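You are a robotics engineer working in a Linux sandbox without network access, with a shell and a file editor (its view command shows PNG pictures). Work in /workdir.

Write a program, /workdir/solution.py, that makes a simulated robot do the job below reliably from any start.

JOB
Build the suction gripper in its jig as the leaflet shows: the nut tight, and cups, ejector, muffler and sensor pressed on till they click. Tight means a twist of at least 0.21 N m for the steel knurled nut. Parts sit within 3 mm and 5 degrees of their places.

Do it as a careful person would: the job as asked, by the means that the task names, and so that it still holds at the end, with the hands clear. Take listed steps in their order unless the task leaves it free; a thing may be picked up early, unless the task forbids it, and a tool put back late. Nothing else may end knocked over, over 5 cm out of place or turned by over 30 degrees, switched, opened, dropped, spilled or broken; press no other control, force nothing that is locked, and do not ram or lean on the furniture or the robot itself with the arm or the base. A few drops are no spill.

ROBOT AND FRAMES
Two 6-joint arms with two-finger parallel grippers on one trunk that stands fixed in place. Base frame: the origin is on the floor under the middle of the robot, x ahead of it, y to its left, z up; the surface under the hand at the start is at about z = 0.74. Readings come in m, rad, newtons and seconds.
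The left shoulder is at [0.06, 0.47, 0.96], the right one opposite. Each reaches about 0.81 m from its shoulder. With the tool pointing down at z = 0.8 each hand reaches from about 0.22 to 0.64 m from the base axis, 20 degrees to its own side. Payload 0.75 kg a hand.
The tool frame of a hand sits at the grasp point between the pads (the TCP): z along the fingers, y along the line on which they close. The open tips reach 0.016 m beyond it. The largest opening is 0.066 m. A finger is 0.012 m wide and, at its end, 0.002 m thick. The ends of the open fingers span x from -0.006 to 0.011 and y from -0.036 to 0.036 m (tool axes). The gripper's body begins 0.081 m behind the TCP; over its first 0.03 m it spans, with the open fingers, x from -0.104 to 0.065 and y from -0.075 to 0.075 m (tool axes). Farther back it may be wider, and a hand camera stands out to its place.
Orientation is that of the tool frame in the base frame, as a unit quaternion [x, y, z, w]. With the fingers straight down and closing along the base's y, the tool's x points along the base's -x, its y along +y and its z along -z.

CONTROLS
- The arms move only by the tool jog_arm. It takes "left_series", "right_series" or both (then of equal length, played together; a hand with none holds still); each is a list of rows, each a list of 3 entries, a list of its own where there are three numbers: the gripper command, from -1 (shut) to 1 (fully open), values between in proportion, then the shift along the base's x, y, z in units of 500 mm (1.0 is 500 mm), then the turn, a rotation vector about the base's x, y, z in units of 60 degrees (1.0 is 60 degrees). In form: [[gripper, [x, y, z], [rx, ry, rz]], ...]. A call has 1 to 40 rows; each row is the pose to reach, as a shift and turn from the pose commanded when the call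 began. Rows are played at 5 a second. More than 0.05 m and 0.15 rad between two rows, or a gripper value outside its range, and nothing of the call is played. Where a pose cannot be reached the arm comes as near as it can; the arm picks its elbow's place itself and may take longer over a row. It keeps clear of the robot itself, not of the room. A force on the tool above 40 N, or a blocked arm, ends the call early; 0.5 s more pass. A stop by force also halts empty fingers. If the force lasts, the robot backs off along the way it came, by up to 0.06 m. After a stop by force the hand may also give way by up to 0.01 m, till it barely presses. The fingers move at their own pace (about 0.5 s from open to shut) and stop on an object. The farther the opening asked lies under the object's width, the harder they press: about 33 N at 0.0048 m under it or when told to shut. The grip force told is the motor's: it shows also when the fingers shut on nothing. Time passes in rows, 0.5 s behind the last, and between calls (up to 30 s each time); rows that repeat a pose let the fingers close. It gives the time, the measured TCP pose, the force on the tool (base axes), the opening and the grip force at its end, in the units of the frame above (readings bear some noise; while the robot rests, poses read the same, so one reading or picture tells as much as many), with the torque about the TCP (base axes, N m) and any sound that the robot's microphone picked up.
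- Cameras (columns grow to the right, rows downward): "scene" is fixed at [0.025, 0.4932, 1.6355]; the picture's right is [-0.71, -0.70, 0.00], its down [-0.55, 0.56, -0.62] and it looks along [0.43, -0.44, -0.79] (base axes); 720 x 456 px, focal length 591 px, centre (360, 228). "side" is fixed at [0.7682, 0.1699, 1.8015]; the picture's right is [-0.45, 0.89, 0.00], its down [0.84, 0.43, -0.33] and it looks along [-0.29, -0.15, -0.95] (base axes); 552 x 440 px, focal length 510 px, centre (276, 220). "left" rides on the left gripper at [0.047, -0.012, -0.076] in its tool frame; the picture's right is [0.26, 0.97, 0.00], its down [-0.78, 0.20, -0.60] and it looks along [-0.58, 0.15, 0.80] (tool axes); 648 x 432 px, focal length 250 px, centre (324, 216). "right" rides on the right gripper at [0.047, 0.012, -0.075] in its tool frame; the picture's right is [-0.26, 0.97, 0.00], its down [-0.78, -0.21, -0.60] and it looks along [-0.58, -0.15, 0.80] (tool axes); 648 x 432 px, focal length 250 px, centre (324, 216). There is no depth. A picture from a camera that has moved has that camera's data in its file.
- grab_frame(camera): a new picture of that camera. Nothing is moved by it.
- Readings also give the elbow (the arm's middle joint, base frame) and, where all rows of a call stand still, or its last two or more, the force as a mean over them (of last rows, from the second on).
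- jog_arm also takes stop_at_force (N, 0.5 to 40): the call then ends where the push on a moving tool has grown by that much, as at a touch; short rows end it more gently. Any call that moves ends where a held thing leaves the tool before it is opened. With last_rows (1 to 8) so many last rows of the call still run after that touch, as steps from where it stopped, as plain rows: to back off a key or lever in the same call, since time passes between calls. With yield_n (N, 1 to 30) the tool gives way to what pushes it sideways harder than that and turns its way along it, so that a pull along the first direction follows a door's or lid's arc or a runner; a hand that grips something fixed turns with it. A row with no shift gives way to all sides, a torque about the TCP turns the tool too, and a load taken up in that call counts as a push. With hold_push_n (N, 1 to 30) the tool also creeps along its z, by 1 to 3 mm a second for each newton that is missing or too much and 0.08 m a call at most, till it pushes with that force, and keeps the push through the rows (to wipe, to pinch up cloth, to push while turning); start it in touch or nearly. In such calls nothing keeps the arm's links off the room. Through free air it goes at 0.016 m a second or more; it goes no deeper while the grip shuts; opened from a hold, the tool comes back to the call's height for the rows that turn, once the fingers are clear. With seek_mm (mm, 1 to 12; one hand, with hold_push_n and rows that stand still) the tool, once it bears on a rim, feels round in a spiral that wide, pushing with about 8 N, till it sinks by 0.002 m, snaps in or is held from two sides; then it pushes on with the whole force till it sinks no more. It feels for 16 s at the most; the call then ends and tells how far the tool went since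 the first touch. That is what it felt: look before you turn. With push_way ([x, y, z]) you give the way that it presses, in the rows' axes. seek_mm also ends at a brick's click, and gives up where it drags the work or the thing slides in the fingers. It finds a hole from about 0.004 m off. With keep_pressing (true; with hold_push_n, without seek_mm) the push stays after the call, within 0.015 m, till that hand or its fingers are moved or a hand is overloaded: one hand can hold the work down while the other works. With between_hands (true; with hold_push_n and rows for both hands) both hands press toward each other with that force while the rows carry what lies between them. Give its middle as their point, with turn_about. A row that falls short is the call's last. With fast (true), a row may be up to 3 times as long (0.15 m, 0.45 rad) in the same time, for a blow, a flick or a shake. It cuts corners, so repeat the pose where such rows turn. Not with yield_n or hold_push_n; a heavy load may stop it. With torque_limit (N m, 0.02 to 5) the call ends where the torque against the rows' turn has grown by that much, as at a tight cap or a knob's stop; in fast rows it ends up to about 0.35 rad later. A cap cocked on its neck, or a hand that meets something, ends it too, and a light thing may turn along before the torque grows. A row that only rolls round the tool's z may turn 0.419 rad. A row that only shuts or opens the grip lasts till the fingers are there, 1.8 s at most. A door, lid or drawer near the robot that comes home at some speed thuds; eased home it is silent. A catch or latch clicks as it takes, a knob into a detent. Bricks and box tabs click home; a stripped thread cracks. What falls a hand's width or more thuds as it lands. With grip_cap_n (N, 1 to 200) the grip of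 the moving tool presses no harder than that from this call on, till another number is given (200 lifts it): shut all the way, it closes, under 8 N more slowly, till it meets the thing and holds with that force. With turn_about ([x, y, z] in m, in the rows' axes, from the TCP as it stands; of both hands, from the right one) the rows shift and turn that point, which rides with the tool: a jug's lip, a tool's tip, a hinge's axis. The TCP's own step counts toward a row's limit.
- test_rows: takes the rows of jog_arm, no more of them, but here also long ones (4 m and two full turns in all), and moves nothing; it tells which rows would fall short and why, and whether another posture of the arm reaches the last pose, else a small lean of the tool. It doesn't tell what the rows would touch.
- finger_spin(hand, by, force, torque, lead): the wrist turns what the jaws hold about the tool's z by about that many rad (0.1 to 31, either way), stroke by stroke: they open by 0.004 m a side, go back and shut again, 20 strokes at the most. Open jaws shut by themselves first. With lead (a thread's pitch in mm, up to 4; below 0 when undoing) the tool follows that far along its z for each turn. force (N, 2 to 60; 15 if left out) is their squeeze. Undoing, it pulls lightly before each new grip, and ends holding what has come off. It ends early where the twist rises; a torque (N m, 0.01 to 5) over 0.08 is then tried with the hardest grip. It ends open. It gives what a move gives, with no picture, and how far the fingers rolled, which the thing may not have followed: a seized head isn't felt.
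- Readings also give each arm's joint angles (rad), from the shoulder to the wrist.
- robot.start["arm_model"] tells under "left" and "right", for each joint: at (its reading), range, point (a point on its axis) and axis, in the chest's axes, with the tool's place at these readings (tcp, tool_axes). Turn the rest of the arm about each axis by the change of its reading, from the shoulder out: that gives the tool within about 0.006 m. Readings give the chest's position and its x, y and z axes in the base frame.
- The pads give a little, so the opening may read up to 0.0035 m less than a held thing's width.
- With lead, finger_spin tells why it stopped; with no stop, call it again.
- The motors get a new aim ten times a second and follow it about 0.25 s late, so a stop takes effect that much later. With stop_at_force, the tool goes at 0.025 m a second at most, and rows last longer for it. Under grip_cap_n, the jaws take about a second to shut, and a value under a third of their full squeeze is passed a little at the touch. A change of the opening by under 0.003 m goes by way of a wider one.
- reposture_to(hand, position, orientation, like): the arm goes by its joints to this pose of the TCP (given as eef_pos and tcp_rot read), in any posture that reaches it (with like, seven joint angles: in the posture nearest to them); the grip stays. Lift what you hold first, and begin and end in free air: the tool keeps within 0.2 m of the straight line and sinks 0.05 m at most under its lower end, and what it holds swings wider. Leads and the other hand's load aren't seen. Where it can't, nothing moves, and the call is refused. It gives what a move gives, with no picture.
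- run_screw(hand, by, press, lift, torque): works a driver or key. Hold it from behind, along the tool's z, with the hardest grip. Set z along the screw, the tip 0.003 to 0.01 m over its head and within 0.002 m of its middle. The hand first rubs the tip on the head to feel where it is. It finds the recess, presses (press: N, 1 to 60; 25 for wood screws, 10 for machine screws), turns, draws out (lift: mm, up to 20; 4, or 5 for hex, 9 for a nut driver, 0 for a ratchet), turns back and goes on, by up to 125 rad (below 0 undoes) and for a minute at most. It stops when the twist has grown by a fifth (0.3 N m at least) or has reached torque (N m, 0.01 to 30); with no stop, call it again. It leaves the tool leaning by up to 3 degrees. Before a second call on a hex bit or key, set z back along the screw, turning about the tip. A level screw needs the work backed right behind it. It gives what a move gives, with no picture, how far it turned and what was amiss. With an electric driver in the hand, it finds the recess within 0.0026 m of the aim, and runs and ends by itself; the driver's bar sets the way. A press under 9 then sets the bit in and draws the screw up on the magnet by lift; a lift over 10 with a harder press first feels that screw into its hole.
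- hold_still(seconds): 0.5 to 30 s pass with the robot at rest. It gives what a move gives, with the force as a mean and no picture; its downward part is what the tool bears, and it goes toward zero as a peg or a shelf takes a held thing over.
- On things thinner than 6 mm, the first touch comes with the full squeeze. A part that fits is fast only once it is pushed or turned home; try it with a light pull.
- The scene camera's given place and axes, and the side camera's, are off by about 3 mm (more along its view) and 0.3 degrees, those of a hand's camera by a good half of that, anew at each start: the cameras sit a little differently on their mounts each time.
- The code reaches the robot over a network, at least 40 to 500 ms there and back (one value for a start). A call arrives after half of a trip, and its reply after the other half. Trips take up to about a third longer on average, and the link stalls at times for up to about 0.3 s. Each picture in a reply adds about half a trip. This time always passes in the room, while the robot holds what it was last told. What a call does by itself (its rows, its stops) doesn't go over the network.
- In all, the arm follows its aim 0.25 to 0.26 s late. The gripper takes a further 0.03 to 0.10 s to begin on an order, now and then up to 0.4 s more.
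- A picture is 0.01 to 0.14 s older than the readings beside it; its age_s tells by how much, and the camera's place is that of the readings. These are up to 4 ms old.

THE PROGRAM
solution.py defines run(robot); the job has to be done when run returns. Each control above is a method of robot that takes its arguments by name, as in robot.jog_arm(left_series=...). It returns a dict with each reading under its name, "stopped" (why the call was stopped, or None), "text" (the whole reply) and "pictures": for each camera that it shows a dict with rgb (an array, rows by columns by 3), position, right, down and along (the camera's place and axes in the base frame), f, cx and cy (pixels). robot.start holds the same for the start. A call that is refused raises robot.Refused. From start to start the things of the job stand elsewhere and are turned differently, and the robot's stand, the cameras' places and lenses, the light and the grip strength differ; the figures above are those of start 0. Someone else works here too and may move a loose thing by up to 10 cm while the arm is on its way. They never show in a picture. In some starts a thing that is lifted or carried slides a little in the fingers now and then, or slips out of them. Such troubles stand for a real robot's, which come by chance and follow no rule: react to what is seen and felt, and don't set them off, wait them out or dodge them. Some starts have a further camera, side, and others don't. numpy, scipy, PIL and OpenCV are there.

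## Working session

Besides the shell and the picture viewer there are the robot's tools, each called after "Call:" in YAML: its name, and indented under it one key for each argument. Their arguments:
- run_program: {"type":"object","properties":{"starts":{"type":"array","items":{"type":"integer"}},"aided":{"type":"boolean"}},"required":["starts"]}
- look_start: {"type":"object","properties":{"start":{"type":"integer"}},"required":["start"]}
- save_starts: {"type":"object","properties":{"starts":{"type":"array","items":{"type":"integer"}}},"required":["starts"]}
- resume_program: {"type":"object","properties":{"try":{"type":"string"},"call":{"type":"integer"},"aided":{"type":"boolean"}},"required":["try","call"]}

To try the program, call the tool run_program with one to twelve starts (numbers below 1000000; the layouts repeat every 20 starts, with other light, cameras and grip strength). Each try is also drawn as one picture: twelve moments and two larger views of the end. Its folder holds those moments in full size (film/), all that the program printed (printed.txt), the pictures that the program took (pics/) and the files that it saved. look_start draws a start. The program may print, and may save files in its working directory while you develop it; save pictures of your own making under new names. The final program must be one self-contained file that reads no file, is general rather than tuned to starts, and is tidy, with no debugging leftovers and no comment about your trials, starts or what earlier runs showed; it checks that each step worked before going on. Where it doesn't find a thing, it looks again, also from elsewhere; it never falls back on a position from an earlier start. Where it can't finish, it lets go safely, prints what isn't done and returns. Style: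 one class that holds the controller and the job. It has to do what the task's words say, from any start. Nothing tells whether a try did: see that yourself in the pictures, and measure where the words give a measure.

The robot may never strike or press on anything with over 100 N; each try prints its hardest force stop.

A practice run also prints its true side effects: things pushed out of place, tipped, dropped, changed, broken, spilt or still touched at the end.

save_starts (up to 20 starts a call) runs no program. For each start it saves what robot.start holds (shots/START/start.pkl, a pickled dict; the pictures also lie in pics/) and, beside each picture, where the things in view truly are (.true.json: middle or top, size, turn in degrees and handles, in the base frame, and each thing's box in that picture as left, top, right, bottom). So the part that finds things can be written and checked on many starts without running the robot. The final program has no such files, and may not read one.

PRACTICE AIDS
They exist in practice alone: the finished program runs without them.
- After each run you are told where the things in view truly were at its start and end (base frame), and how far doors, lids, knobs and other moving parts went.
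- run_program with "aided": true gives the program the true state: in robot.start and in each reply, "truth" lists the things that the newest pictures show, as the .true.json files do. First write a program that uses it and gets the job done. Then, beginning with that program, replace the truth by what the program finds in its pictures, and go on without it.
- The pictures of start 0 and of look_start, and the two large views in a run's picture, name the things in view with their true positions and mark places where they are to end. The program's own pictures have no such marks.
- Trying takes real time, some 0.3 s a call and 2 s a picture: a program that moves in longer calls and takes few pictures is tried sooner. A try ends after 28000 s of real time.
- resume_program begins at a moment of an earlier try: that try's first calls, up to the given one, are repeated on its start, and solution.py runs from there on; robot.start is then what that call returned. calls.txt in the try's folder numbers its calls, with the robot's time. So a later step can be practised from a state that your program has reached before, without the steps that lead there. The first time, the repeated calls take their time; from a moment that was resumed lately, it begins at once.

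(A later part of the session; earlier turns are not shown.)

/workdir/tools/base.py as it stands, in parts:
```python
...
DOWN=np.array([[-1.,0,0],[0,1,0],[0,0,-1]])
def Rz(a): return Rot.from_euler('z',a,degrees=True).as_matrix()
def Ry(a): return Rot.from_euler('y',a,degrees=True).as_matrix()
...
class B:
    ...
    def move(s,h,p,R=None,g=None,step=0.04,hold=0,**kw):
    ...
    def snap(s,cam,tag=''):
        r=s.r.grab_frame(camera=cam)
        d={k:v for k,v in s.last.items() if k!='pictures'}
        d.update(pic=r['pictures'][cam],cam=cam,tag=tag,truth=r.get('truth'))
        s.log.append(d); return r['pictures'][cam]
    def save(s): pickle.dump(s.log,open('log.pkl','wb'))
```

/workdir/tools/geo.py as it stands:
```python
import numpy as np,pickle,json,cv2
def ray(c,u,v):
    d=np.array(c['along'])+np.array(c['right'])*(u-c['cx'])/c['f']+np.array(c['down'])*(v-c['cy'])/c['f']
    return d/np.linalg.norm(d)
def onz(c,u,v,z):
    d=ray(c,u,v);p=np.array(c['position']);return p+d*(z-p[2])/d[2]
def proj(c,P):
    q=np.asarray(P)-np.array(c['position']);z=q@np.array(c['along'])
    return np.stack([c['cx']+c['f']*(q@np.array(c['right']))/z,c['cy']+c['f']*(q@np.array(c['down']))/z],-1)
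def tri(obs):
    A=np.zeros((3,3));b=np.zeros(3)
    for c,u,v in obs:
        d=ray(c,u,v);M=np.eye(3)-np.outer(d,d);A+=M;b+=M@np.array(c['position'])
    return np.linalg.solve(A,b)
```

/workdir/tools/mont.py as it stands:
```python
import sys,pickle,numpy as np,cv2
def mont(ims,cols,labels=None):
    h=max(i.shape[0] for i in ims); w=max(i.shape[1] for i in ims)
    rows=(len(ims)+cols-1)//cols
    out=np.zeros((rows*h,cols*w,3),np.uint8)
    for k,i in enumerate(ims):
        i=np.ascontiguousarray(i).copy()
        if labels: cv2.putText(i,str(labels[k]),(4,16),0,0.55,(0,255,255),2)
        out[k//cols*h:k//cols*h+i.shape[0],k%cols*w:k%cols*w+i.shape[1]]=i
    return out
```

Call:
run_program:
  starts: [0]
  aided: true

```text
start 0: the program ran to its end; ended at 31 s after 43 calls; force stops 0; side effects: none; picture: runs/003_start0/film.png
truly, at the start (base frame, m): round tool flange middle [0.415, -0.173, 0.767], turned -69.0 degrees; orange gripper frame middle [0.606, -0.197, 0.761], turned -93.0 degrees; steel cup stem middle [0.594, 0.439, 0.779], turned -90.0 degrees; red spring sleeve middle [0.534, 0.439, 0.758], turned -90.0 degrees; steel cup stem middle [0.595, 0.384, 0.779], turned -90.0 degrees; red spring sleeve middle [0.535, 0.384, 0.758], turned -90.0 degrees; steel cup stem middle [0.595, 0.329, 0.779], turned -90.0 degrees; red spring sleeve middle [0.535, 0.329, 0.758], turned -90.0 degrees; steel cup stem middle [0.596, 0.274, 0.779], turned -90.0 degrees; red spring sleeve middle [0.536, 0.274, 0.758], turned -90.0 degrees; blue suction cup middle [0.474, 0.438, 0.764], turned -90.0 degrees; blue suction cup middle [0.475, 0.383, 0.764], turned -90.0 degrees; blue suction cup middle [0.475, 0.328, 0.764], turned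 -90.0 degrees; blue suction cup middle [0.476, 0.273, 0.764], turned -90.0 degrees; steel knurled nut middle [0.403, -0.247, 0.747], turned -90.0 degrees; black vacuum ejector middle [0.464, -0.295, 0.752], turned -112.0 degrees
truly, at the end (base frame, m): round tool flange middle [0.415, -0.173, 0.767], turned -69.0 degrees; orange gripper frame middle [0.606, -0.197, 0.761], turned -93.0 degrees; steel cup stem middle [0.594, 0.439, 0.779], turned -90.0 degrees; red spring sleeve middle [0.534, 0.439, 0.758], turned -90.0 degrees; steel cup stem middle [0.595, 0.384, 0.779], turned -90.0 degrees; red spring sleeve middle [0.535, 0.384, 0.758], turned -90.0 degrees; steel cup stem middle [0.595, 0.329, 0.779], turned -90.0 degrees; red spring sleeve middle [0.535, 0.329, 0.758], turned -90.0 degrees; steel cup stem middle [0.596, 0.274, 0.779], turned -90.0 degrees; red spring sleeve middle [0.536, 0.274, 0.758], turned -90.0 degrees; blue suction cup middle [0.474, 0.438, 0.764], turned -90.0 degrees; blue suction cup middle [0.475, 0.383, 0.764], turned -90.0 degrees; blue suction cup middle [0.475, 0.328, 0.764], turned -90.0 degrees; blue suction cup middle [0.476, 0.273, 0.764], turned -90.0 degrees; steel knurled nut middle [0.403, -0.247, 0.747], turned -90.0 degrees; black vacuum ejector middle [0.464, -0.295, 0.752], turned -112.0 degrees
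p_z': [0.74, 0.755]}, {'name': 'black vacuum ejector', 'centre': [0.464, -0.295, 0.752], 'size': [0.024, 0.05, 0.025], 'yaw': -112.0, 'tilt': 0, 'foot_top_z': [0.74, 0.765]}]}
taken ['stopped', 'text', 'taken', 'truth', 'pictures']
right cmd [ 0.5705 -0.0435  0.9956] err mm [-105.8   -6.8   30.5] rot [-0.48  7.54 -5.33] None F [-4.7, -3.6, 0.7] []
right cmd [ 0.7105 -0.1635  0.9756] err mm [-191.4   62.4   40. ] rot [-0.74  7.85 -5.37] None F [-6.6, -4.8, 0.4] []
right cmd [ 0.7105 -0.0435  0.9756] err mm [-190.   -56.4   41.1] rot [-0.35  7.43 -5.3 ] None F [-7.7, -6.5, -0.5] []
right cmd [0.7105 0.0765 0.9756] err mm [-189.9 -176.2   38.5] rot [-0.62  7.63 -5.24] None F [3.0, 2.2, 2.9] []
right cmd [0.6705 0.0765 0.9056] err mm [-192.1 -175.7   21.2] rot [-1.86  9.09 -5.29] None F [17.4, 16.4, 1.4] []
right cmd [ 0.6705 -0.0435  0.9056] err mm [-193.6 -174.    27.7] rot [-1.36  8.93 -5.32] None F [13.8, 10.8, 0.9] []
right cmd [ 0.6705 -0.1635  0.9056] err mm [-193.8 -173.8   32.1] rot [-0.72  9.13 -5.09] None F [14.7, 5.0, 0.2] []
right cmd [ 0.6505 -0.1635  0.8456] err mm [-193.3 -177.    45.1] rot [ 0.07  7.72 -5.23] None F [6.0, 0.3, 2.7] []
right cmd [ 0.6505 -0.0435  0.8456] err mm [-195.8 -178.3   44.5] rot [-0.01  7.47 -5.24] None F [-11.0, -7.1, -1.6] []
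right cmd [0.6505 0.0765 0.8456] err mm [-194.1 -179.3   43.4] rot [-0.27  7.55 -5.17] None F [-11.9, -12.2, -1.6] []
right cmd [0.47 0.03 0.86] err mm [-189.4 -176.9   33.9] rot [-3.15  7.22 -5.45] None F [8.8, 11.3, -3.0] []
right cmd [ 0.56 -0.17  0.86] err mm [-195.3 -173.9   40.5] rot [-2.25  8.27 -5.56] None F [12.5, 5.3, -1.9] []
right cmd [ 0.56 -0.24  0.86] err mm [-191.6 -172.7   40.8] rot [-1.93  8.54 -5.56] None F [12.7, 2.1, -1.8] []
right cmd [ 0.6  -0.36  0.86] err mm [-195.7 -172.2   46.2] rot [-1.38  6.99 -5.57] None F [-12.2, 1.5, -1.7] []
right cmd [ 0.42 -0.37  0.84] err mm [-192.1 -173.1   47.1] rot [-1.13  7.72 -5.45] None F [10.1, -1.6, -0.4] []
right cmd [ 0.41 -0.28  0.84] err mm [-190.8 -176.3   48.1] rot [-1.74  7.06 -5.57] None F [11.1, 0.3, -4.9] []
right cmd [ 0.36 -0.2   0.86] err mm [-192.8 -180.4   45.6] rot [-2.37  7.44 -5.79] None F [3.3, 2.8, -7.7] []
right cmd [ 0.3 -0.3  1. ] err mm [-192.  -173.8   44. ] rot [-1.43  7.33 -5.1 ] None F [3.4, -0.7, -6.6] []
left cmd [0.42 0.33 0.88] err mm [-5.6  3.4  3.6] rot [-0.42  0.29  0.64] None F [-11.1, 4.7, 0.1] []
left cmd [0.52 0.33 0.88] err mm [-5.9 -1.8  1.6] rot [-0.44  0.17  0.07] None F [-14.9, 5.1, -1.2] []
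```

```bash
cd /workdir/runs/003_start0; ls . film pics; head -c 2500 printed.txt; cat calls.txt | head -12
```

```text
.:
calls.txt
film
film.png
log.pkl
pics
printed.txt
solution.py

film:
00_0s.png
01_2s.png
02_2s.png
03_7s.png
04_12s.png
05_12s.png
06_19s.png
07_19s.png
08_25s.png
09_28s.png
10_28s.png
11_31s.png

pics:
000_left.json
000_left.png
000_right.json
000_right.png
000_scene.json
000_scene.png
000_side.json
000_side.png
002_scene.json
002_scene.png
004_right.json
004_right.png
006_right.json
006_right.png
008_right.json
008_right.png
011_right.json
011_right.png
013_right.json
013_right.png
015_right.json
015_right.png
017_right.json
017_right.png
020_right.json
020_right.png
022_right.json
022_right.png
024_right.json
024_right.png
026_right.json
026_right.png
029_right.json
029_right.png
031_right.json
031_right.png
033_right.json
033_right.png
035_right.json
035_right.png
038_right.json
038_right.png
040_right.json
040_right.png
042_scene.json
042_scene.png
043_side.json
043_side.png
045_left.json
045_left.png
047_left.json
047_left.png
left cmd [0.33 0.4  1.  ] err mm [ 4.1 -3.2  0.7] rot [-0.23  0.23 -0.11] None F [11.4, -3.8, 2.4] []
clock: 1.8
left_eef_pos: [0.3341, 0.3968, 1.0007]
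left_tcp_rot: [0.001, 1.0, 0.001, -0.008]
left_force: [11.4, -3.8, 2.4]
left_moment: [-0.08, -0.37, -0.02]
left_opening: 0.066
left_grasp_force: 0.1
left_joint angles: [0.26, -0.215, 0.0, 2.005, 0.002, 1.368, 0.257]
left_elbow: [0.0541, 0.4722, 1.2667]
right_eef_pos: [0.2847, -0.0572, 1.0758]
right_tcp_rot: [-0.001, 1.0, -0.004, -0.003]
right_force: [4.6, 7.8, 6.0]
right_moment: [-0.32, 0.17, -0.01]
right_opening: 0.0659
right_grasp_force: 0.1
right_joint angles: [1.072, 0.433, 0.0, 0.908, 0.0, 1.812, 1.07]
right_elbow: [0.1453, -0.3133, 1.2072]
left joints allow a turn about the tool's z of: [3.316, -2.793]
chest position: [0.0, -0.0001, 0.96]
chest axes: [[1.0, 0.0, 0.0], [0.0, 1.0, 0.0], [0.0, 0.0, 1.0]]
{'stopped': None, 'clock': 1.8, 'left_eef_pos': [0.3341, 0.3968, 1.0007], 'left_tcp_rot': [0.001, 1.0, 0.001, -0.008], 'left_force': [11.4, -3.8, 2.4], 'left_moment': [-0.08, -0.37, -0.02], 'left_opening': 0.066, 'left_grasp_force': 0.1, 'left_joint angles': [0.26, -0.215, 0.0, 2.005, 0.002, 1.368, 0.257], 'left_elbow': [0.0541, 0.4722, 1.2667], 'right_eef_pos': [0.2847, -0.0572, 1.0758], 'right_tcp_rot': [-0.001, 1.0, -0.004, -0.003], 'right_force': [4.6, 7.8, 6.0], 'right_moment': [-0.32, 0.17, -0.01], 'right_opening': 0.0659, 'right_grasp_force': 0.1, 'right_joint angles': [1.072, 0.433, 0.0, 0.908, 0.0, 1.812, 1.07], 'right_elbow': [0.1453, -0.3133, 1.2072], "left joints allow a turn about the tool's z of": [3.316, -2.793], 'chest position': [0.0, -0.0001, 0.96], 'chest axes': [[1.0, 0.0, 0.0], [0.0, 1.0, 0.0], [0.0, 0.0, 1.0]], 'truth': [{'name': 'round tool flange', 'centre': [0.415, -0.173, 0.767], 'size': [0.056, 0.056, 0.054], 'yaw': -69.0, 'tilt': 0, 'foot_top_z': [0.74, 0.794]}, {'name': 'orange gripper frame', 'centre': [0.606, -0.197, 0.761], 'size': [0.208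, 0.122, 0.015], 'yaw': -93.0, 'tilt': 0, 'foot_top_z': [0.754, 0.769]}, {'name': 'steel cup stem', 'centre': [0.594, 0.439, 0.779], 'size': [0.016, 0.016, 0.062], 'yaw': -90.0, 'tilt': 0, 'foot_top_z': [0.748, 0.81]}, {'name': 'red spring sleeve', 'centre': [0.534, 0.439, 0.758], 'size': [0.018, 0.017, 0.02], 'yaw': -90.0, 'tilt': 0, 'foot_top_z': [0.748, 0.768]}, {'name': 'steel cup stem', 'centre': [0.595, 0.384, 0.779], 'size': [0.016, 0.016, 0.062], 'yaw': -90.0, 'tilt': 0, 'foot_top_z': [0.748, 0.81]}, {'name': 'red spring sleeve', '1 1.8 s jog_arm
2 1.9 s grab_frame
3 3.9 s jog_arm
4 4.0 s grab_frame
5 5.3 s jog_arm
6 5.4 s grab_frame
7 6.2 s jog_arm
8 6.3 s grab_frame
9 7.2 s jog_arm
10 7.3 s grab_frame
11 8.7 s jog_arm
12 8.7 s grab_frame
```

View /workdir/runs/003_start0/film.png

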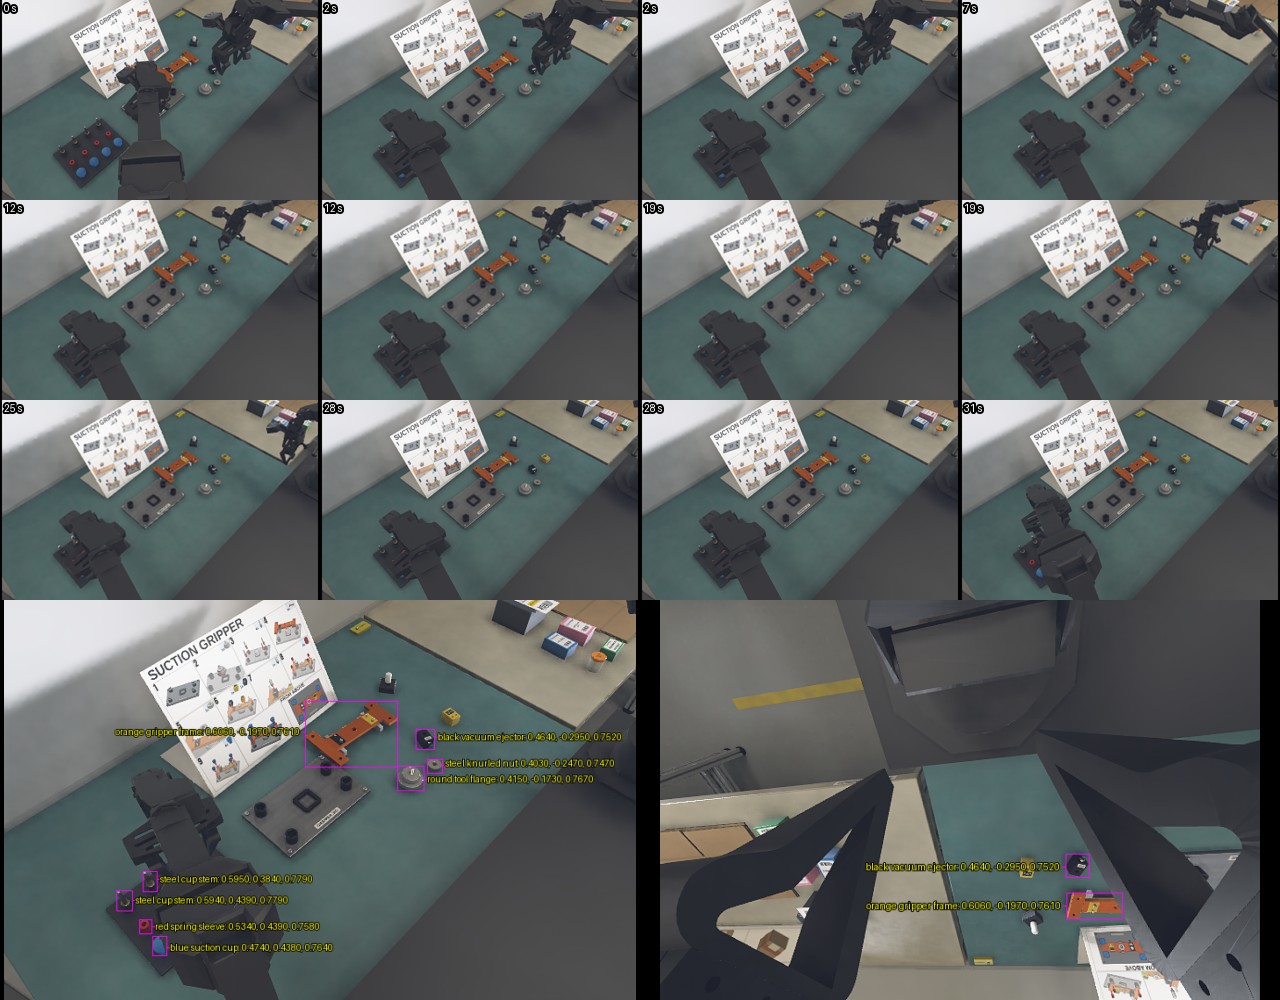

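```bash
cd /workdir; python3 -c "
import sys; sys.path.insert(0,'tools')
from mont import *
L=pickle.load(open('runs/003_start0/log.pkl','rb'))
print(L[0]['text'])
ims=[cv2.resize(L[i]['pic']['rgb'][::-1,::-1,::-1],None,fx=1,fy=1) for i in (0,1,4,10,-2,-1)]
cv2.imwrite('v/a.png',mont(ims,2))
"
```

```text
clock: 3.9
left_eef_pos: [0.3331, 0.3983, 1.0003]
left_tcp_rot: [0.0, 1.0, 0.001, -0.01]
left_force: [9.4, -3.6, 1.8]
left_moment: [0.0, -0.2, 0.01]
left_opening: 0.066
left_grasp_force: 0.1
left_joint angles: [0.253, -0.218, 0.0, 2.009, 0.003, 1.368, 0.253]
left_elbow: [0.055, 0.4728, 1.2662]
right_eef_pos: [0.4647, -0.0503, 1.0261]
right_tcp_rot: [-0.082, 0.991, 0.019, 0.108]
right_force: [-4.7, -3.6, 0.7]
right_moment: [0.08, 0.01, 0.05]
right_opening: 0.0659
right_grasp_force: 0.0
right_joint angles: [0.845, 0.902, 0.0, 0.248, -0.122, 1.805, 0.637]
right_elbow: [0.2415, -0.2688, 1.0967]
right hand out of reach, approached as far as the arm can: row 6 (row 6: the arm is stretched; short by 0.035 m and 0.052 rad)
right joints allow a turn about the tool's z of: [2.443, -3.665]
chest position: [0.0, -0.0001, 0.96]
chest axes: [[1.0, 0.0, 0.0], [0.0, 1.0, 0.0], [0.0, 0.0, 1.0]]
```

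View /workdir/v/a.png

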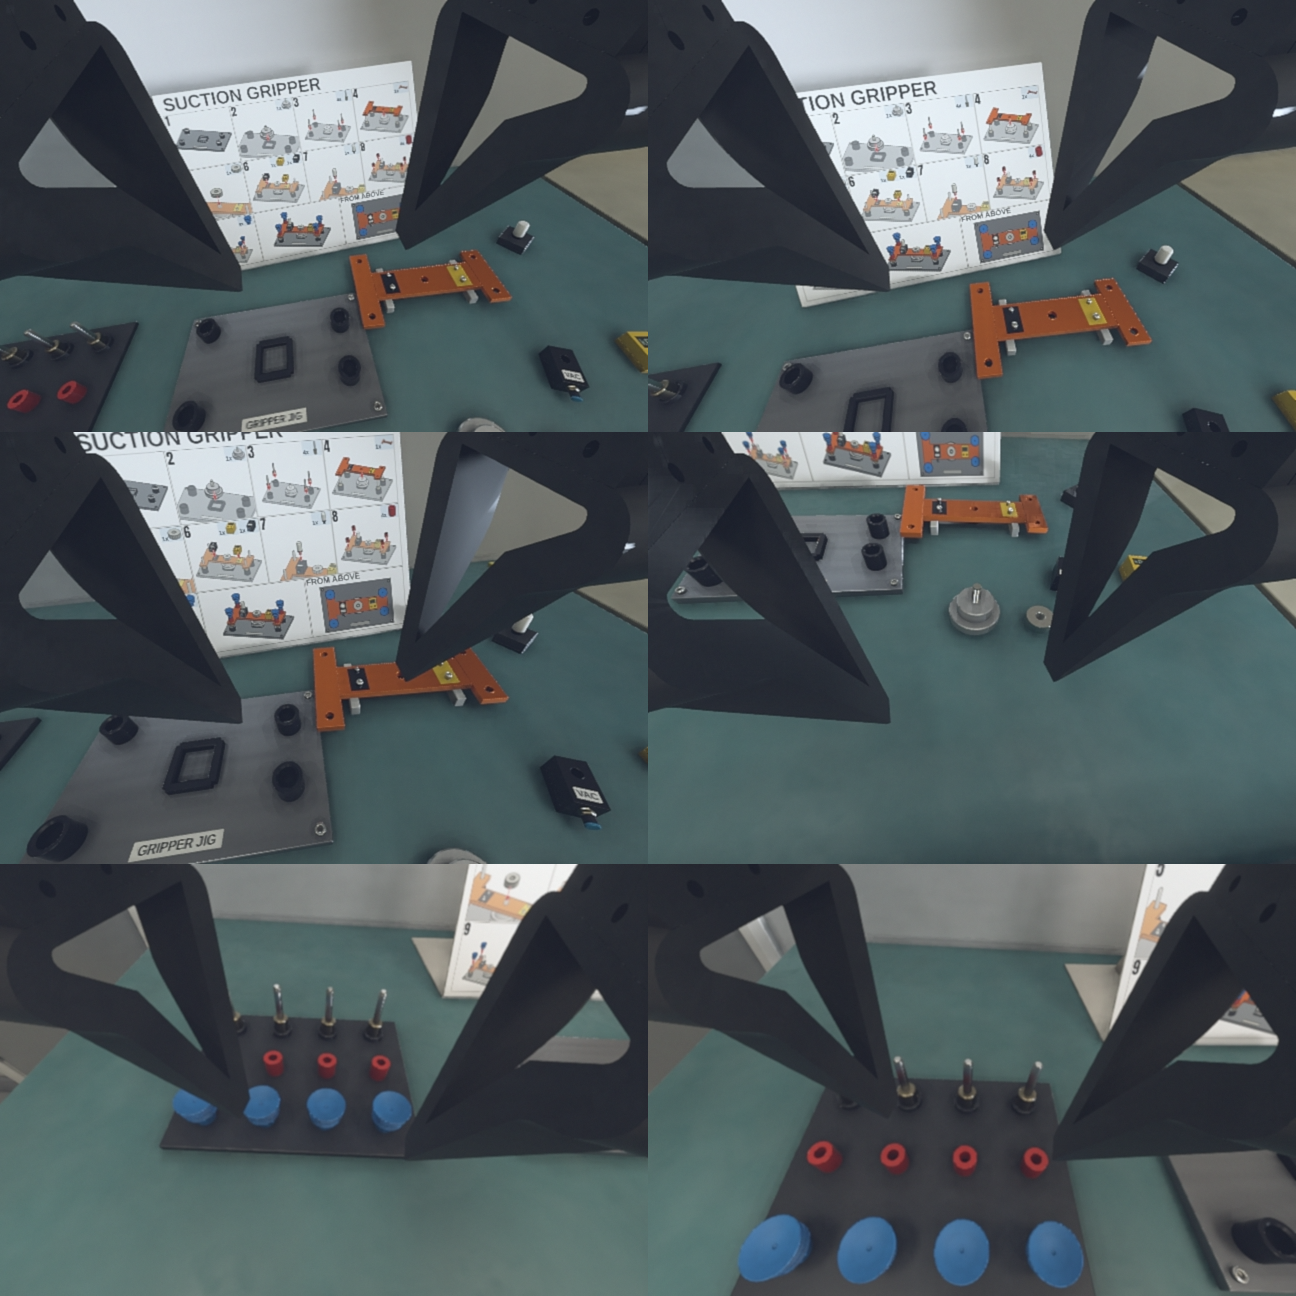

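```bash
cd /workdir; cat >> tools/base.py <<'E'
SH={'left':np.array([0.06,0.47,0.96]),'right':np.array([0.06,-0.47,0.96])}
def cam_mount(b,h):
    c=b.r.start['pictures'][h]; p=np.array(b.r.start[h+'_eef_pos']); R=Rot.from_quat(b.r.start[h+'_tcp_rot']).as_matrix()
    return R.T@(np.array(c['position'])-p), R.T@np.array([c['right'],c['down'],c['along']]).T
def reach(h,p,R): return np.linalg.norm(p-0.2*R[:,2]-SH[h])
def view_pose(b,h,target,dist,az,el,px=(324,216),roll=0):
    """camera at dist from target; it looks along azimuth az and el below the horizon; target at pixel px"""
    cp,CR=cam_mount(b,h)
    d=Rz(az)@Ry(el)@np.array([1.,0,0])
    up=Rz(az)@Ry(el)@np.array([0,0,1.])
    W=np.array([np.cross(up,d),up,d]).T
    W=W@Rz(roll)
    v=np.array([(px[0]-324)/250.3,(px[1]-216)/250.3,1]); v/=np.linalg.norm(v)
    A=Rot.align_vectors([[0,0,1]],[v])[0].as_matrix()
    R=W@A@CR.T
    p=np.array(target)-d*dist-R@cp
    return p,R
E
cat > exp1.py <<'E'
def run(robot):
    b=B(robot)
    b.move('left',[0.33,0.40,1.0])
    def lf(y,t): return np.array([0.705+0.16*t,y,0.745+0.245*t])
    def go(h,tg,dist,az,el,tag,px=(324,216),roll=0):
        while True:
            p,R=view_pose(b,h,tg,dist,az,el,px,roll)
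            if reach(h,p,R)<0.595: break
            dist+=0.005
        print(tag,dist)
        b.move(h,p,R); b.snap(h,tag)
    h='right'
    for y,t in((-0.2,0.7),(-0.1,0.7),(-0.1,0.45),(-0.2,0.45),(-0.18,0.17),(-0.06,0.2)):
        go(h,lf(y,t),0.14,18,8,'leaf')
    b.move(h,[0.35,-0.3,1.0],Rz(15)@DOWN)
    h='left'
    for y,t in((0.1,0.7),(0.0,0.7),(0.0,0.45),(0.1,0.45),(0.1,0.2),(0.0,0.2)):
        go(h,lf(y,t),0.14,-18,8,'leaf')
    b.move(h,[0.35,0.3,1.0],Rz(-15)@DOWN)
    b.save()
E
cat tools/base.py exp1.py > solution.py
```

```text
(no output)
```

Call:
run_program:
  starts: [0]

```text
start 0: the program ran to its end; ended at 27 s after 27 calls; force stops 0; side effects: none; picture: runs/004_start0/film.png
truly, at the start (base frame, m): round tool flange middle [0.415, -0.173, 0.767], turned -69.0 degrees; orange gripper frame middle [0.606, -0.197, 0.761], turned -93.0 degrees; steel cup stem middle [0.594, 0.439, 0.779], turned -90.0 degrees; red spring sleeve middle [0.534, 0.439, 0.758], turned -90.0 degrees; steel cup stem middle [0.595, 0.384, 0.779], turned -90.0 degrees; red spring sleeve middle [0.535, 0.384, 0.758], turned -90.0 degrees; steel cup stem middle [0.595, 0.329, 0.779], turned -90.0 degrees; red spring sleeve middle [0.535, 0.329, 0.758], turned -90.0 degrees; steel cup stem middle [0.596, 0.274, 0.779], turned -90.0 degrees; red spring sleeve middle [0.536, 0.274, 0.758], turned -90.0 degrees; blue suction cup middle [0.474, 0.438, 0.764], turned -90.0 degrees; blue suction cup middle [0.475, 0.383, 0.764], turned -90.0 degrees; blue suction cup middle [0.475, 0.328, 0.764], turned -90.0 degrees; blue suction cup middle [0.476, 0.273, 0.764], turned -90.0 degrees; steel knurled nut middle [0.403, -0.247, 0.747],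 turned -90.0 degrees; black vacuum ejector middle [0.464, -0.295, 0.752], turned -112.0 degrees
truly, at the end (base frame, m): round tool flange middle [0.415, -0.173, 0.767], turned -69.0 degrees; orange gripper frame middle [0.599, -0.202, 0.761], turned -91.0 degrees; steel cup stem middle [0.594, 0.439, 0.779], turned -90.0 degrees; red spring sleeve middle [0.534, 0.439, 0.758], turned -90.0 degrees; steel cup stem middle [0.595, 0.384, 0.779], turned -90.0 degrees; red spring sleeve middle [0.535, 0.384, 0.758], turned -90.0 degrees; steel cup stem middle [0.595, 0.329, 0.779], turned -90.0 degrees; red spring sleeve middle [0.535, 0.329, 0.758], turned -90.0 degrees; steel cup stem middle [0.596, 0.274, 0.779], turned -90.0 degrees; red spring sleeve middle [0.536, 0.274, 0.758], turned -90.0 degrees; blue suction cup middle [0.474, 0.438, 0.764], turned -90.0 degrees; blue suction cup middle [0.475, 0.383, 0.764], turned -90.0 degrees; blue suction cup middle [0.475, 0.328, 0.764], turned -90.0 degrees; blue suction cup middle [0.476, 0.273, 0.764], turned -90.0 degrees; steel knurled nut middle [0.403, -0.247, 0.747], turned -90.0 degrees; black vacuum ejector middle [0.464, -0.295, 0.752], turned -112.0 degrees
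left cmd [0.33 0.4  1.  ] err mm [ 4.  -3.   0.8] rot [-0.23  0.23 -0.11] None F [11.4, -3.8, 2.4] []
leaf 0.16500000000000004
right cmd [ 0.7442 -0.2243  0.9211] err mm [-4.1 -1.  -1. ] rot [0.57 1.56 0.86] None F [-27.3, -9.3, -1.2] []
leaf 0.21000000000000008
right cmd [ 0.7018 -0.1381  0.9274] err mm [ -1.1  -3.3 -13.8] rot [0.19 1.84 0.95] None F [-18.5, -10.5, -3.4] []
leaf 0.16500000000000004
right cmd [ 0.7042 -0.1243  0.8599] err mm [-2.4 -4.   3.9] rot [0.69 0.83 0.76] None F [4.0, 2.3, 4.5] []
leaf 0.14
right cmd [ 0.7277 -0.2167  0.8564] err mm [ -6.4  -2.5 -30.9] rot [-0.34  3.46  0.77] None F [28.5, 11.5, -5.5] []
leaf 0.14
right cmd [ 0.6829 -0.1967  0.7878] err mm [ -6.6  -6.1 -22.4] rot [0.02 2.81 0.39] None F [21.7, 9.7, -6.4] []
leaf 0.15000000000000002
right cmd [ 0.6783 -0.0798  0.7965] err mm [-3.5 -5.7 -3. ] rot [0.36 1.   1.13] None F [-20.7, -15.5, 3.9] []
right cmd [ 0.35 -0.3   1.  ] err mm [ 2.4 -0.2 -0.7] rot [0.49 0.64 0.17] None F [11.7, 7.7, 1.0] []
leaf 0.21000000000000008
left cmd [0.7026 0.1372 0.928 ] err mm [-2.2  4.5 -3.5] rot [-0.09  1.16 -0.41] None F [-24.3, 15.0, -3.3] []
leaf 0.27500000000000013
left cmd [0.6414 0.0571 0.937 ] err mm [ -0.5   2.4 -26. ] rot [ 0.76  2.06 -0.84] None F [22.4, -18.8, -1.0] []
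leaf 0.2300000000000001
left cmd [0.6438 0.0433 0.8695] err mm [-1.2  6.  -5.4] rot [ 0.24  1.2  -0.53] None F [-17.7, 16.0, 1.6] []
leaf 0.16500000000000004
left cmd [0.705  0.1234 0.8604] err mm [-3.7  2.8 -9.1] rot [ 0.03  1.26 -0.62] None F [-25.3, 14.7, 2.2] []
leaf 0.14
left cmd [0.6885 0.1158 0.7957] err mm [ 1.8  1.8 -0.3] rot [-0.47  0.25 -0.43] None F [6.8, -4.2, 4.0] []
leaf 0.19500000000000006
left cmd [0.6367 0.0326 0.8034] err mm [-1.4  5.1 -4. ] rot [-0.18  0.69 -0.82] None F [-21.3, 19.9, 4.9] []
left cmd [0.35 0.3  1.  ] err mm [ 1.5 -4.2 -2.6] rot [-0.08  0.24 -0.29] None F [10.7, -6.9, 2.7] []
```

```bash
cd /workdir; python3 -c "
import sys; sys.path.insert(0,'tools')
from mont import *
L=pickle.load(open('runs/004_start0/log.pkl','rb'))
print(len(L))
ims=[cv2.resize(L[i]['pic']['rgb'][::-1,::-1,::-1][40:330,170:480],None,fx=2.2,fy=2.2,interpolation=cv2.INTER_CUBIC) for i in range(12)]
cv2.imwrite('v/a.png',mont([ims[i] for i in (0,2,3,4)],2))
cv2.imwrite('v/b.png',mont([ims[i] for i in (6,9,10,5)],2))
"
```

```text
12
```

View /workdir/v/a.png

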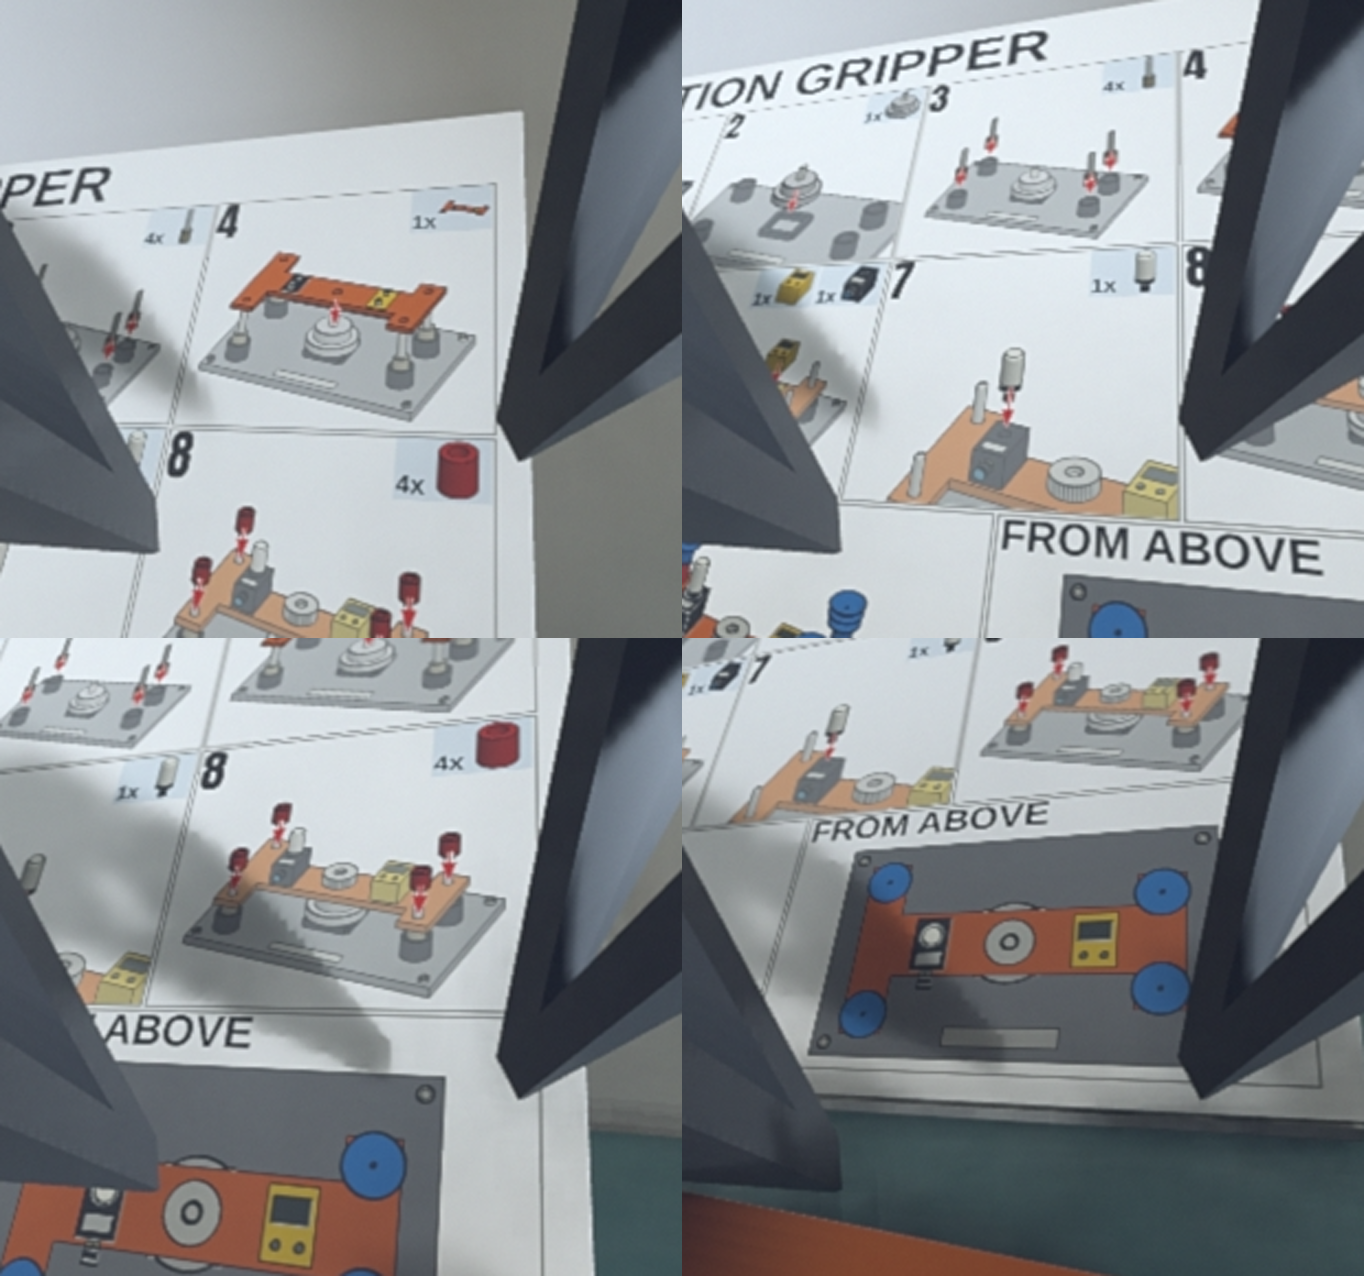

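View /workdir/v/b.png

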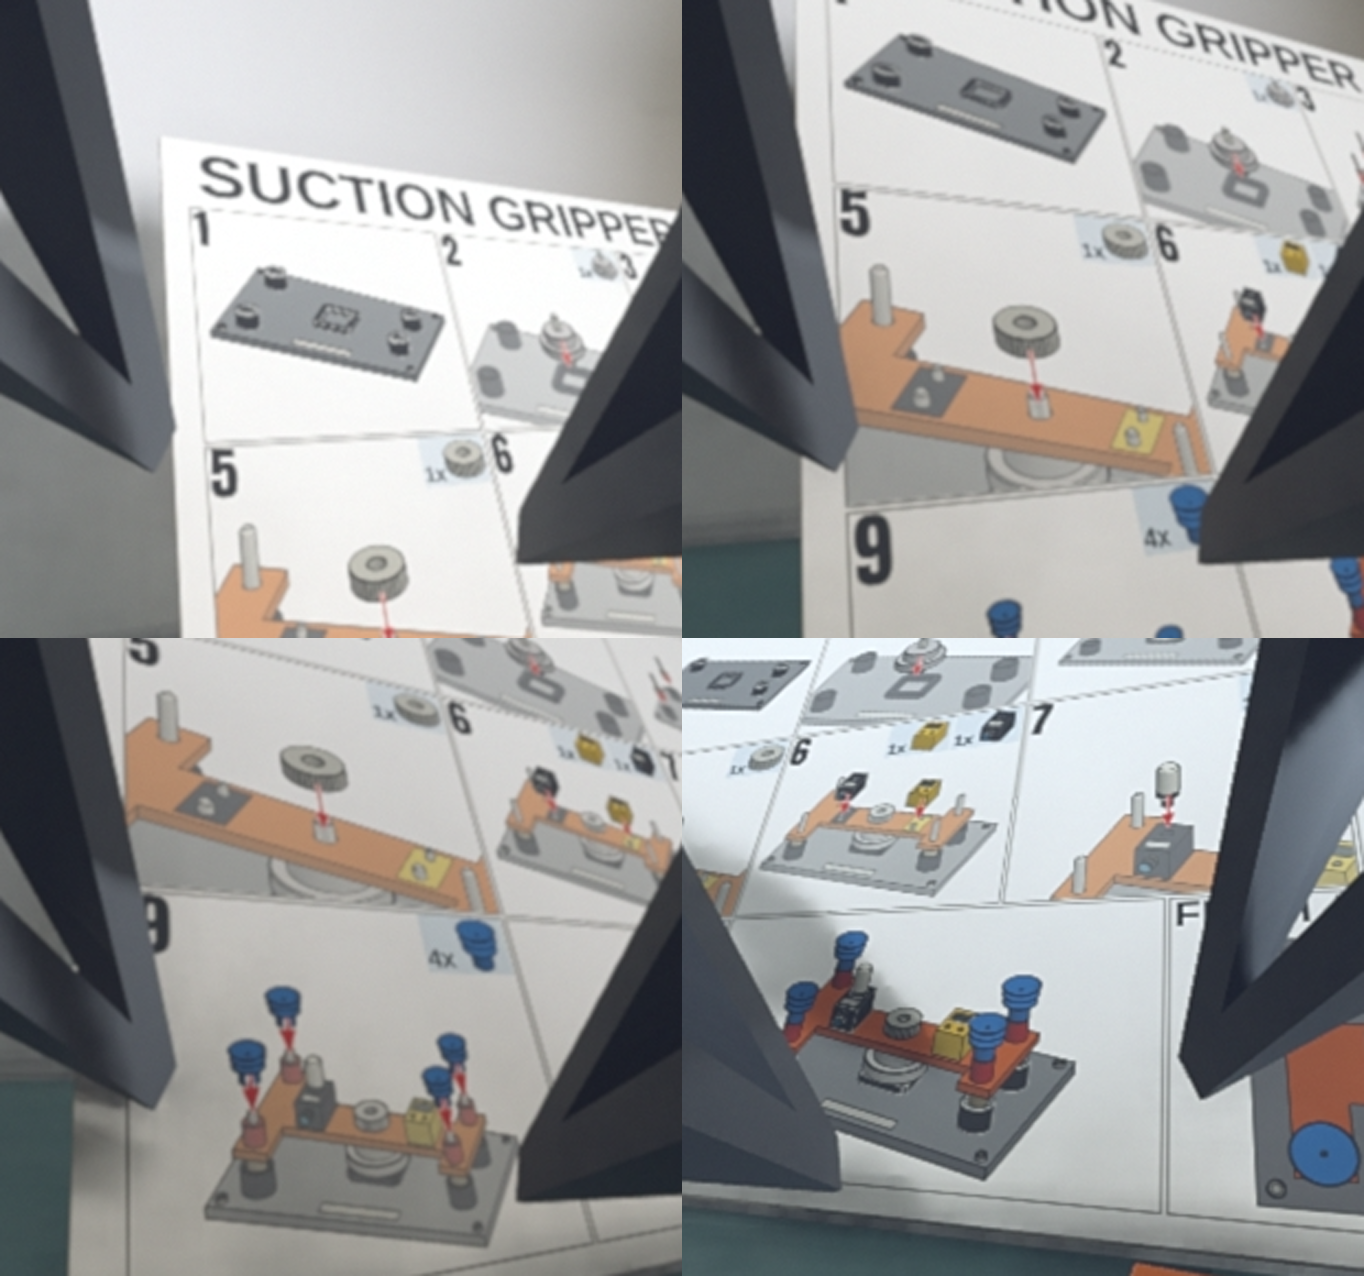

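```bash
cd /workdir
python3 -c "
import sys; sys.path.insert(0,'tools')
from mont import *
from geo import *
ims=[]
for s in range(20):
    P=pickle.load(open(f'shots/{s}/start.pkl','rb'))['pictures']
    c=P['side']
    X,Y=np.meshgrid(np.arange(0.80,0.30,-0.0025),np.arange(0.55,-0.50,-0.0025),indexing='ij')
    uv=proj(c,np.stack([X,Y,X*0+0.75],-1)).astype(np.float32)
    im=cv2.remap(c['rgb'][...,::-1].copy(),uv[...,0],uv[...,1],cv2.INTER_LINEAR)
    for sy in(0.47,-0.47): cv2.circle(im,(int((0.55-sy)/0.0025),int((0.8-0.06)/0.0025)),int(0.6/0.0025),(0,0,255),1)
    ims.append(im)
cv2.imwrite('v/a.png',mont(ims,4,range(20)))
"
```

```text
(no output)
```

View /workdir/v/a.png

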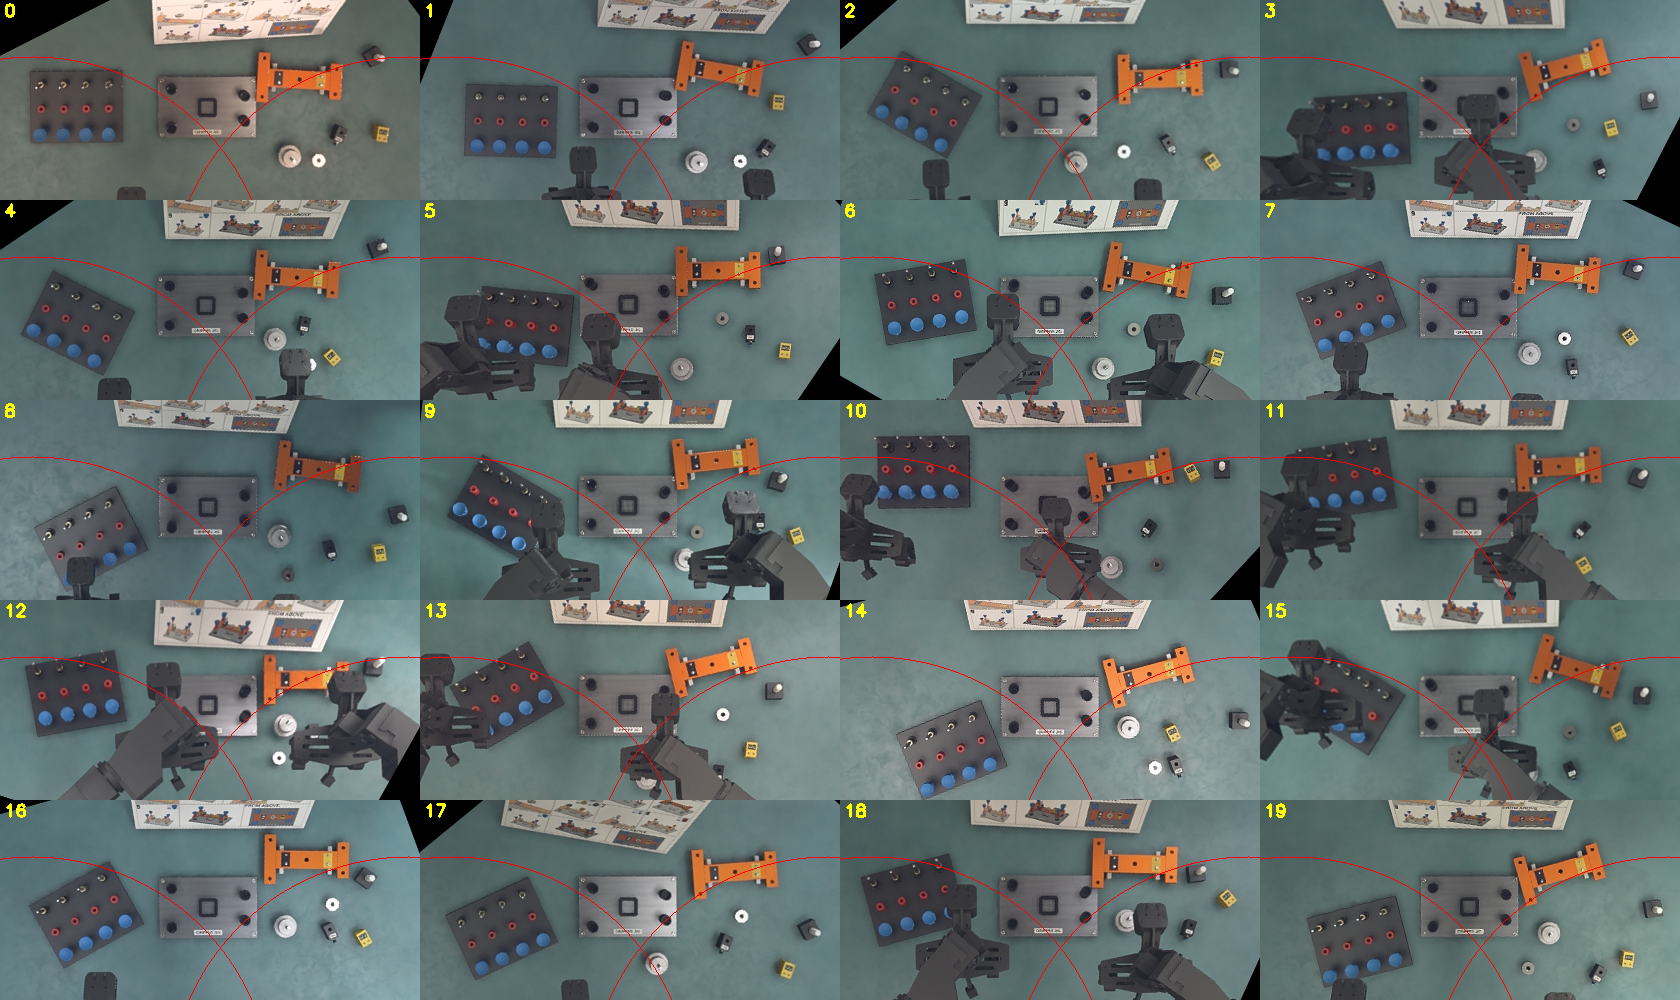

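```bash
cd /workdir; cat >> tools/base.py <<'E'
def tool(az,tilt,roll=0): return Rz(az)@Ry(-tilt)@DOWN@Rz(roll)
def radial(h,p): return np.degrees(np.arctan2(p[1]-SH[h][1],p[0]-SH[h][0]))
E
cat > exp1.py <<'E'
def run(robot):
    b=B(robot)
    b.move('left',[0.30,0.45,1.0])
    def go(h,p,az,tilt,tag,up=True):
        p=np.array(p,float)
        while reach(h,p,tool(az,tilt))>0.592: p-=0.003*np.array([np.cos(np.radians(radial(h,p))),np.sin(np.radians(radial(h,p))),0])
        q=b.cmd[h][0]
        if np.linalg.norm(q[:2]-p[:2])>0.05 and q[2]<0.86:
            b.move(h,q+[0,0,0.87-q[2]]); b.move(h,[p[0],p[1],0.87],tool(az,tilt))
        b.move(h,p,tool(az,tilt),hold=2); b.snap(h,tag)
    h='right'
    b.move(h,[0.30,-0.40,1.0]); b.snap('scene'); b.snap('side')
    for tag,xy,z in(('flange',(0.415,-0.173),0.825),('nut',(0.403,-0.247),0.79),('ejector',(0.464,-0.295),0.795),('sensor',(0.467,-0.403),0.795),('muffler',(0.657,-0.383),0.815)):
        for az,tilt,back,dz in((10,0,0,0),(10,25,0.0,-0.01),(70,25,0.0,-0.01),(-50,20,0.0,0)):
            if tag=='muffler' and tilt==0: tilt=12
            go(h,[xy[0],xy[1],z+dz],az,tilt,tag)
    for p,az,tilt in(([0.57,-0.29,0.81],10,20),([0.61,-0.25,0.81],10,15),([0.60,-0.15,0.81],20,25),([0.55,-0.2,0.86],20,5),([0.60,-0.25,0.82],80,25)):
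        go(h,p,az,tilt,'frame')
    for p,az,tilt in(([0.50,-0.06,0.80],40,10),([0.57,-0.06,0.80],40,25),([0.535,0.03,0.80],45,32),([0.5,0.0,0.88],45,25),([0.42,0.0,0.85],10,20),([0.45,-0.05,0.90],60,10)):
        go(h,p,az,tilt,'jig')
    b.move(h,[0.30,-0.40,1.0],tool(0,0))
    h='left'
    for p,az,tilt in(([0.485,0.12,0.80],-40,0),([0.485,0.12,0.80],-40,25),([0.585,0.12,0.80],-35,25),([0.535,0.03,0.80],-45,25),([0.5,0.05,0.88],-45,20),([0.44,0.05,0.85],-10,15),([0.46,0.1,0.90],-70,10)):
        go(h,p,az,tilt,'jig')
    for tag,xy,z in(('stem',(0.596,0.274),0.835),('sleeve',(0.536,0.274),0.815),('cup',(0.476,0.273),0.81)):
        for az,tilt,dz in((-20,0,0),(-20,30,0),(-70,25,0)):
            go(h,[xy[0],xy[1],z+dz],az,tilt,tag)
    go(h,[0.44,0.273,0.79],-20,35,'cup')
    go(h,[0.58,0.42,0.835],-80,35,'stem')
    b.move(h,[0.35,0.3,1.0],tool(0,0))
    for g in np.linspace(1,-1,11):
        b.move(h,b.cmd[h][0],g=float(g),hold=2); b.snap(h,'fing')
    b.save()
E
cat tools/base.py exp1.py > solution.py
```

```text
(no output)
```

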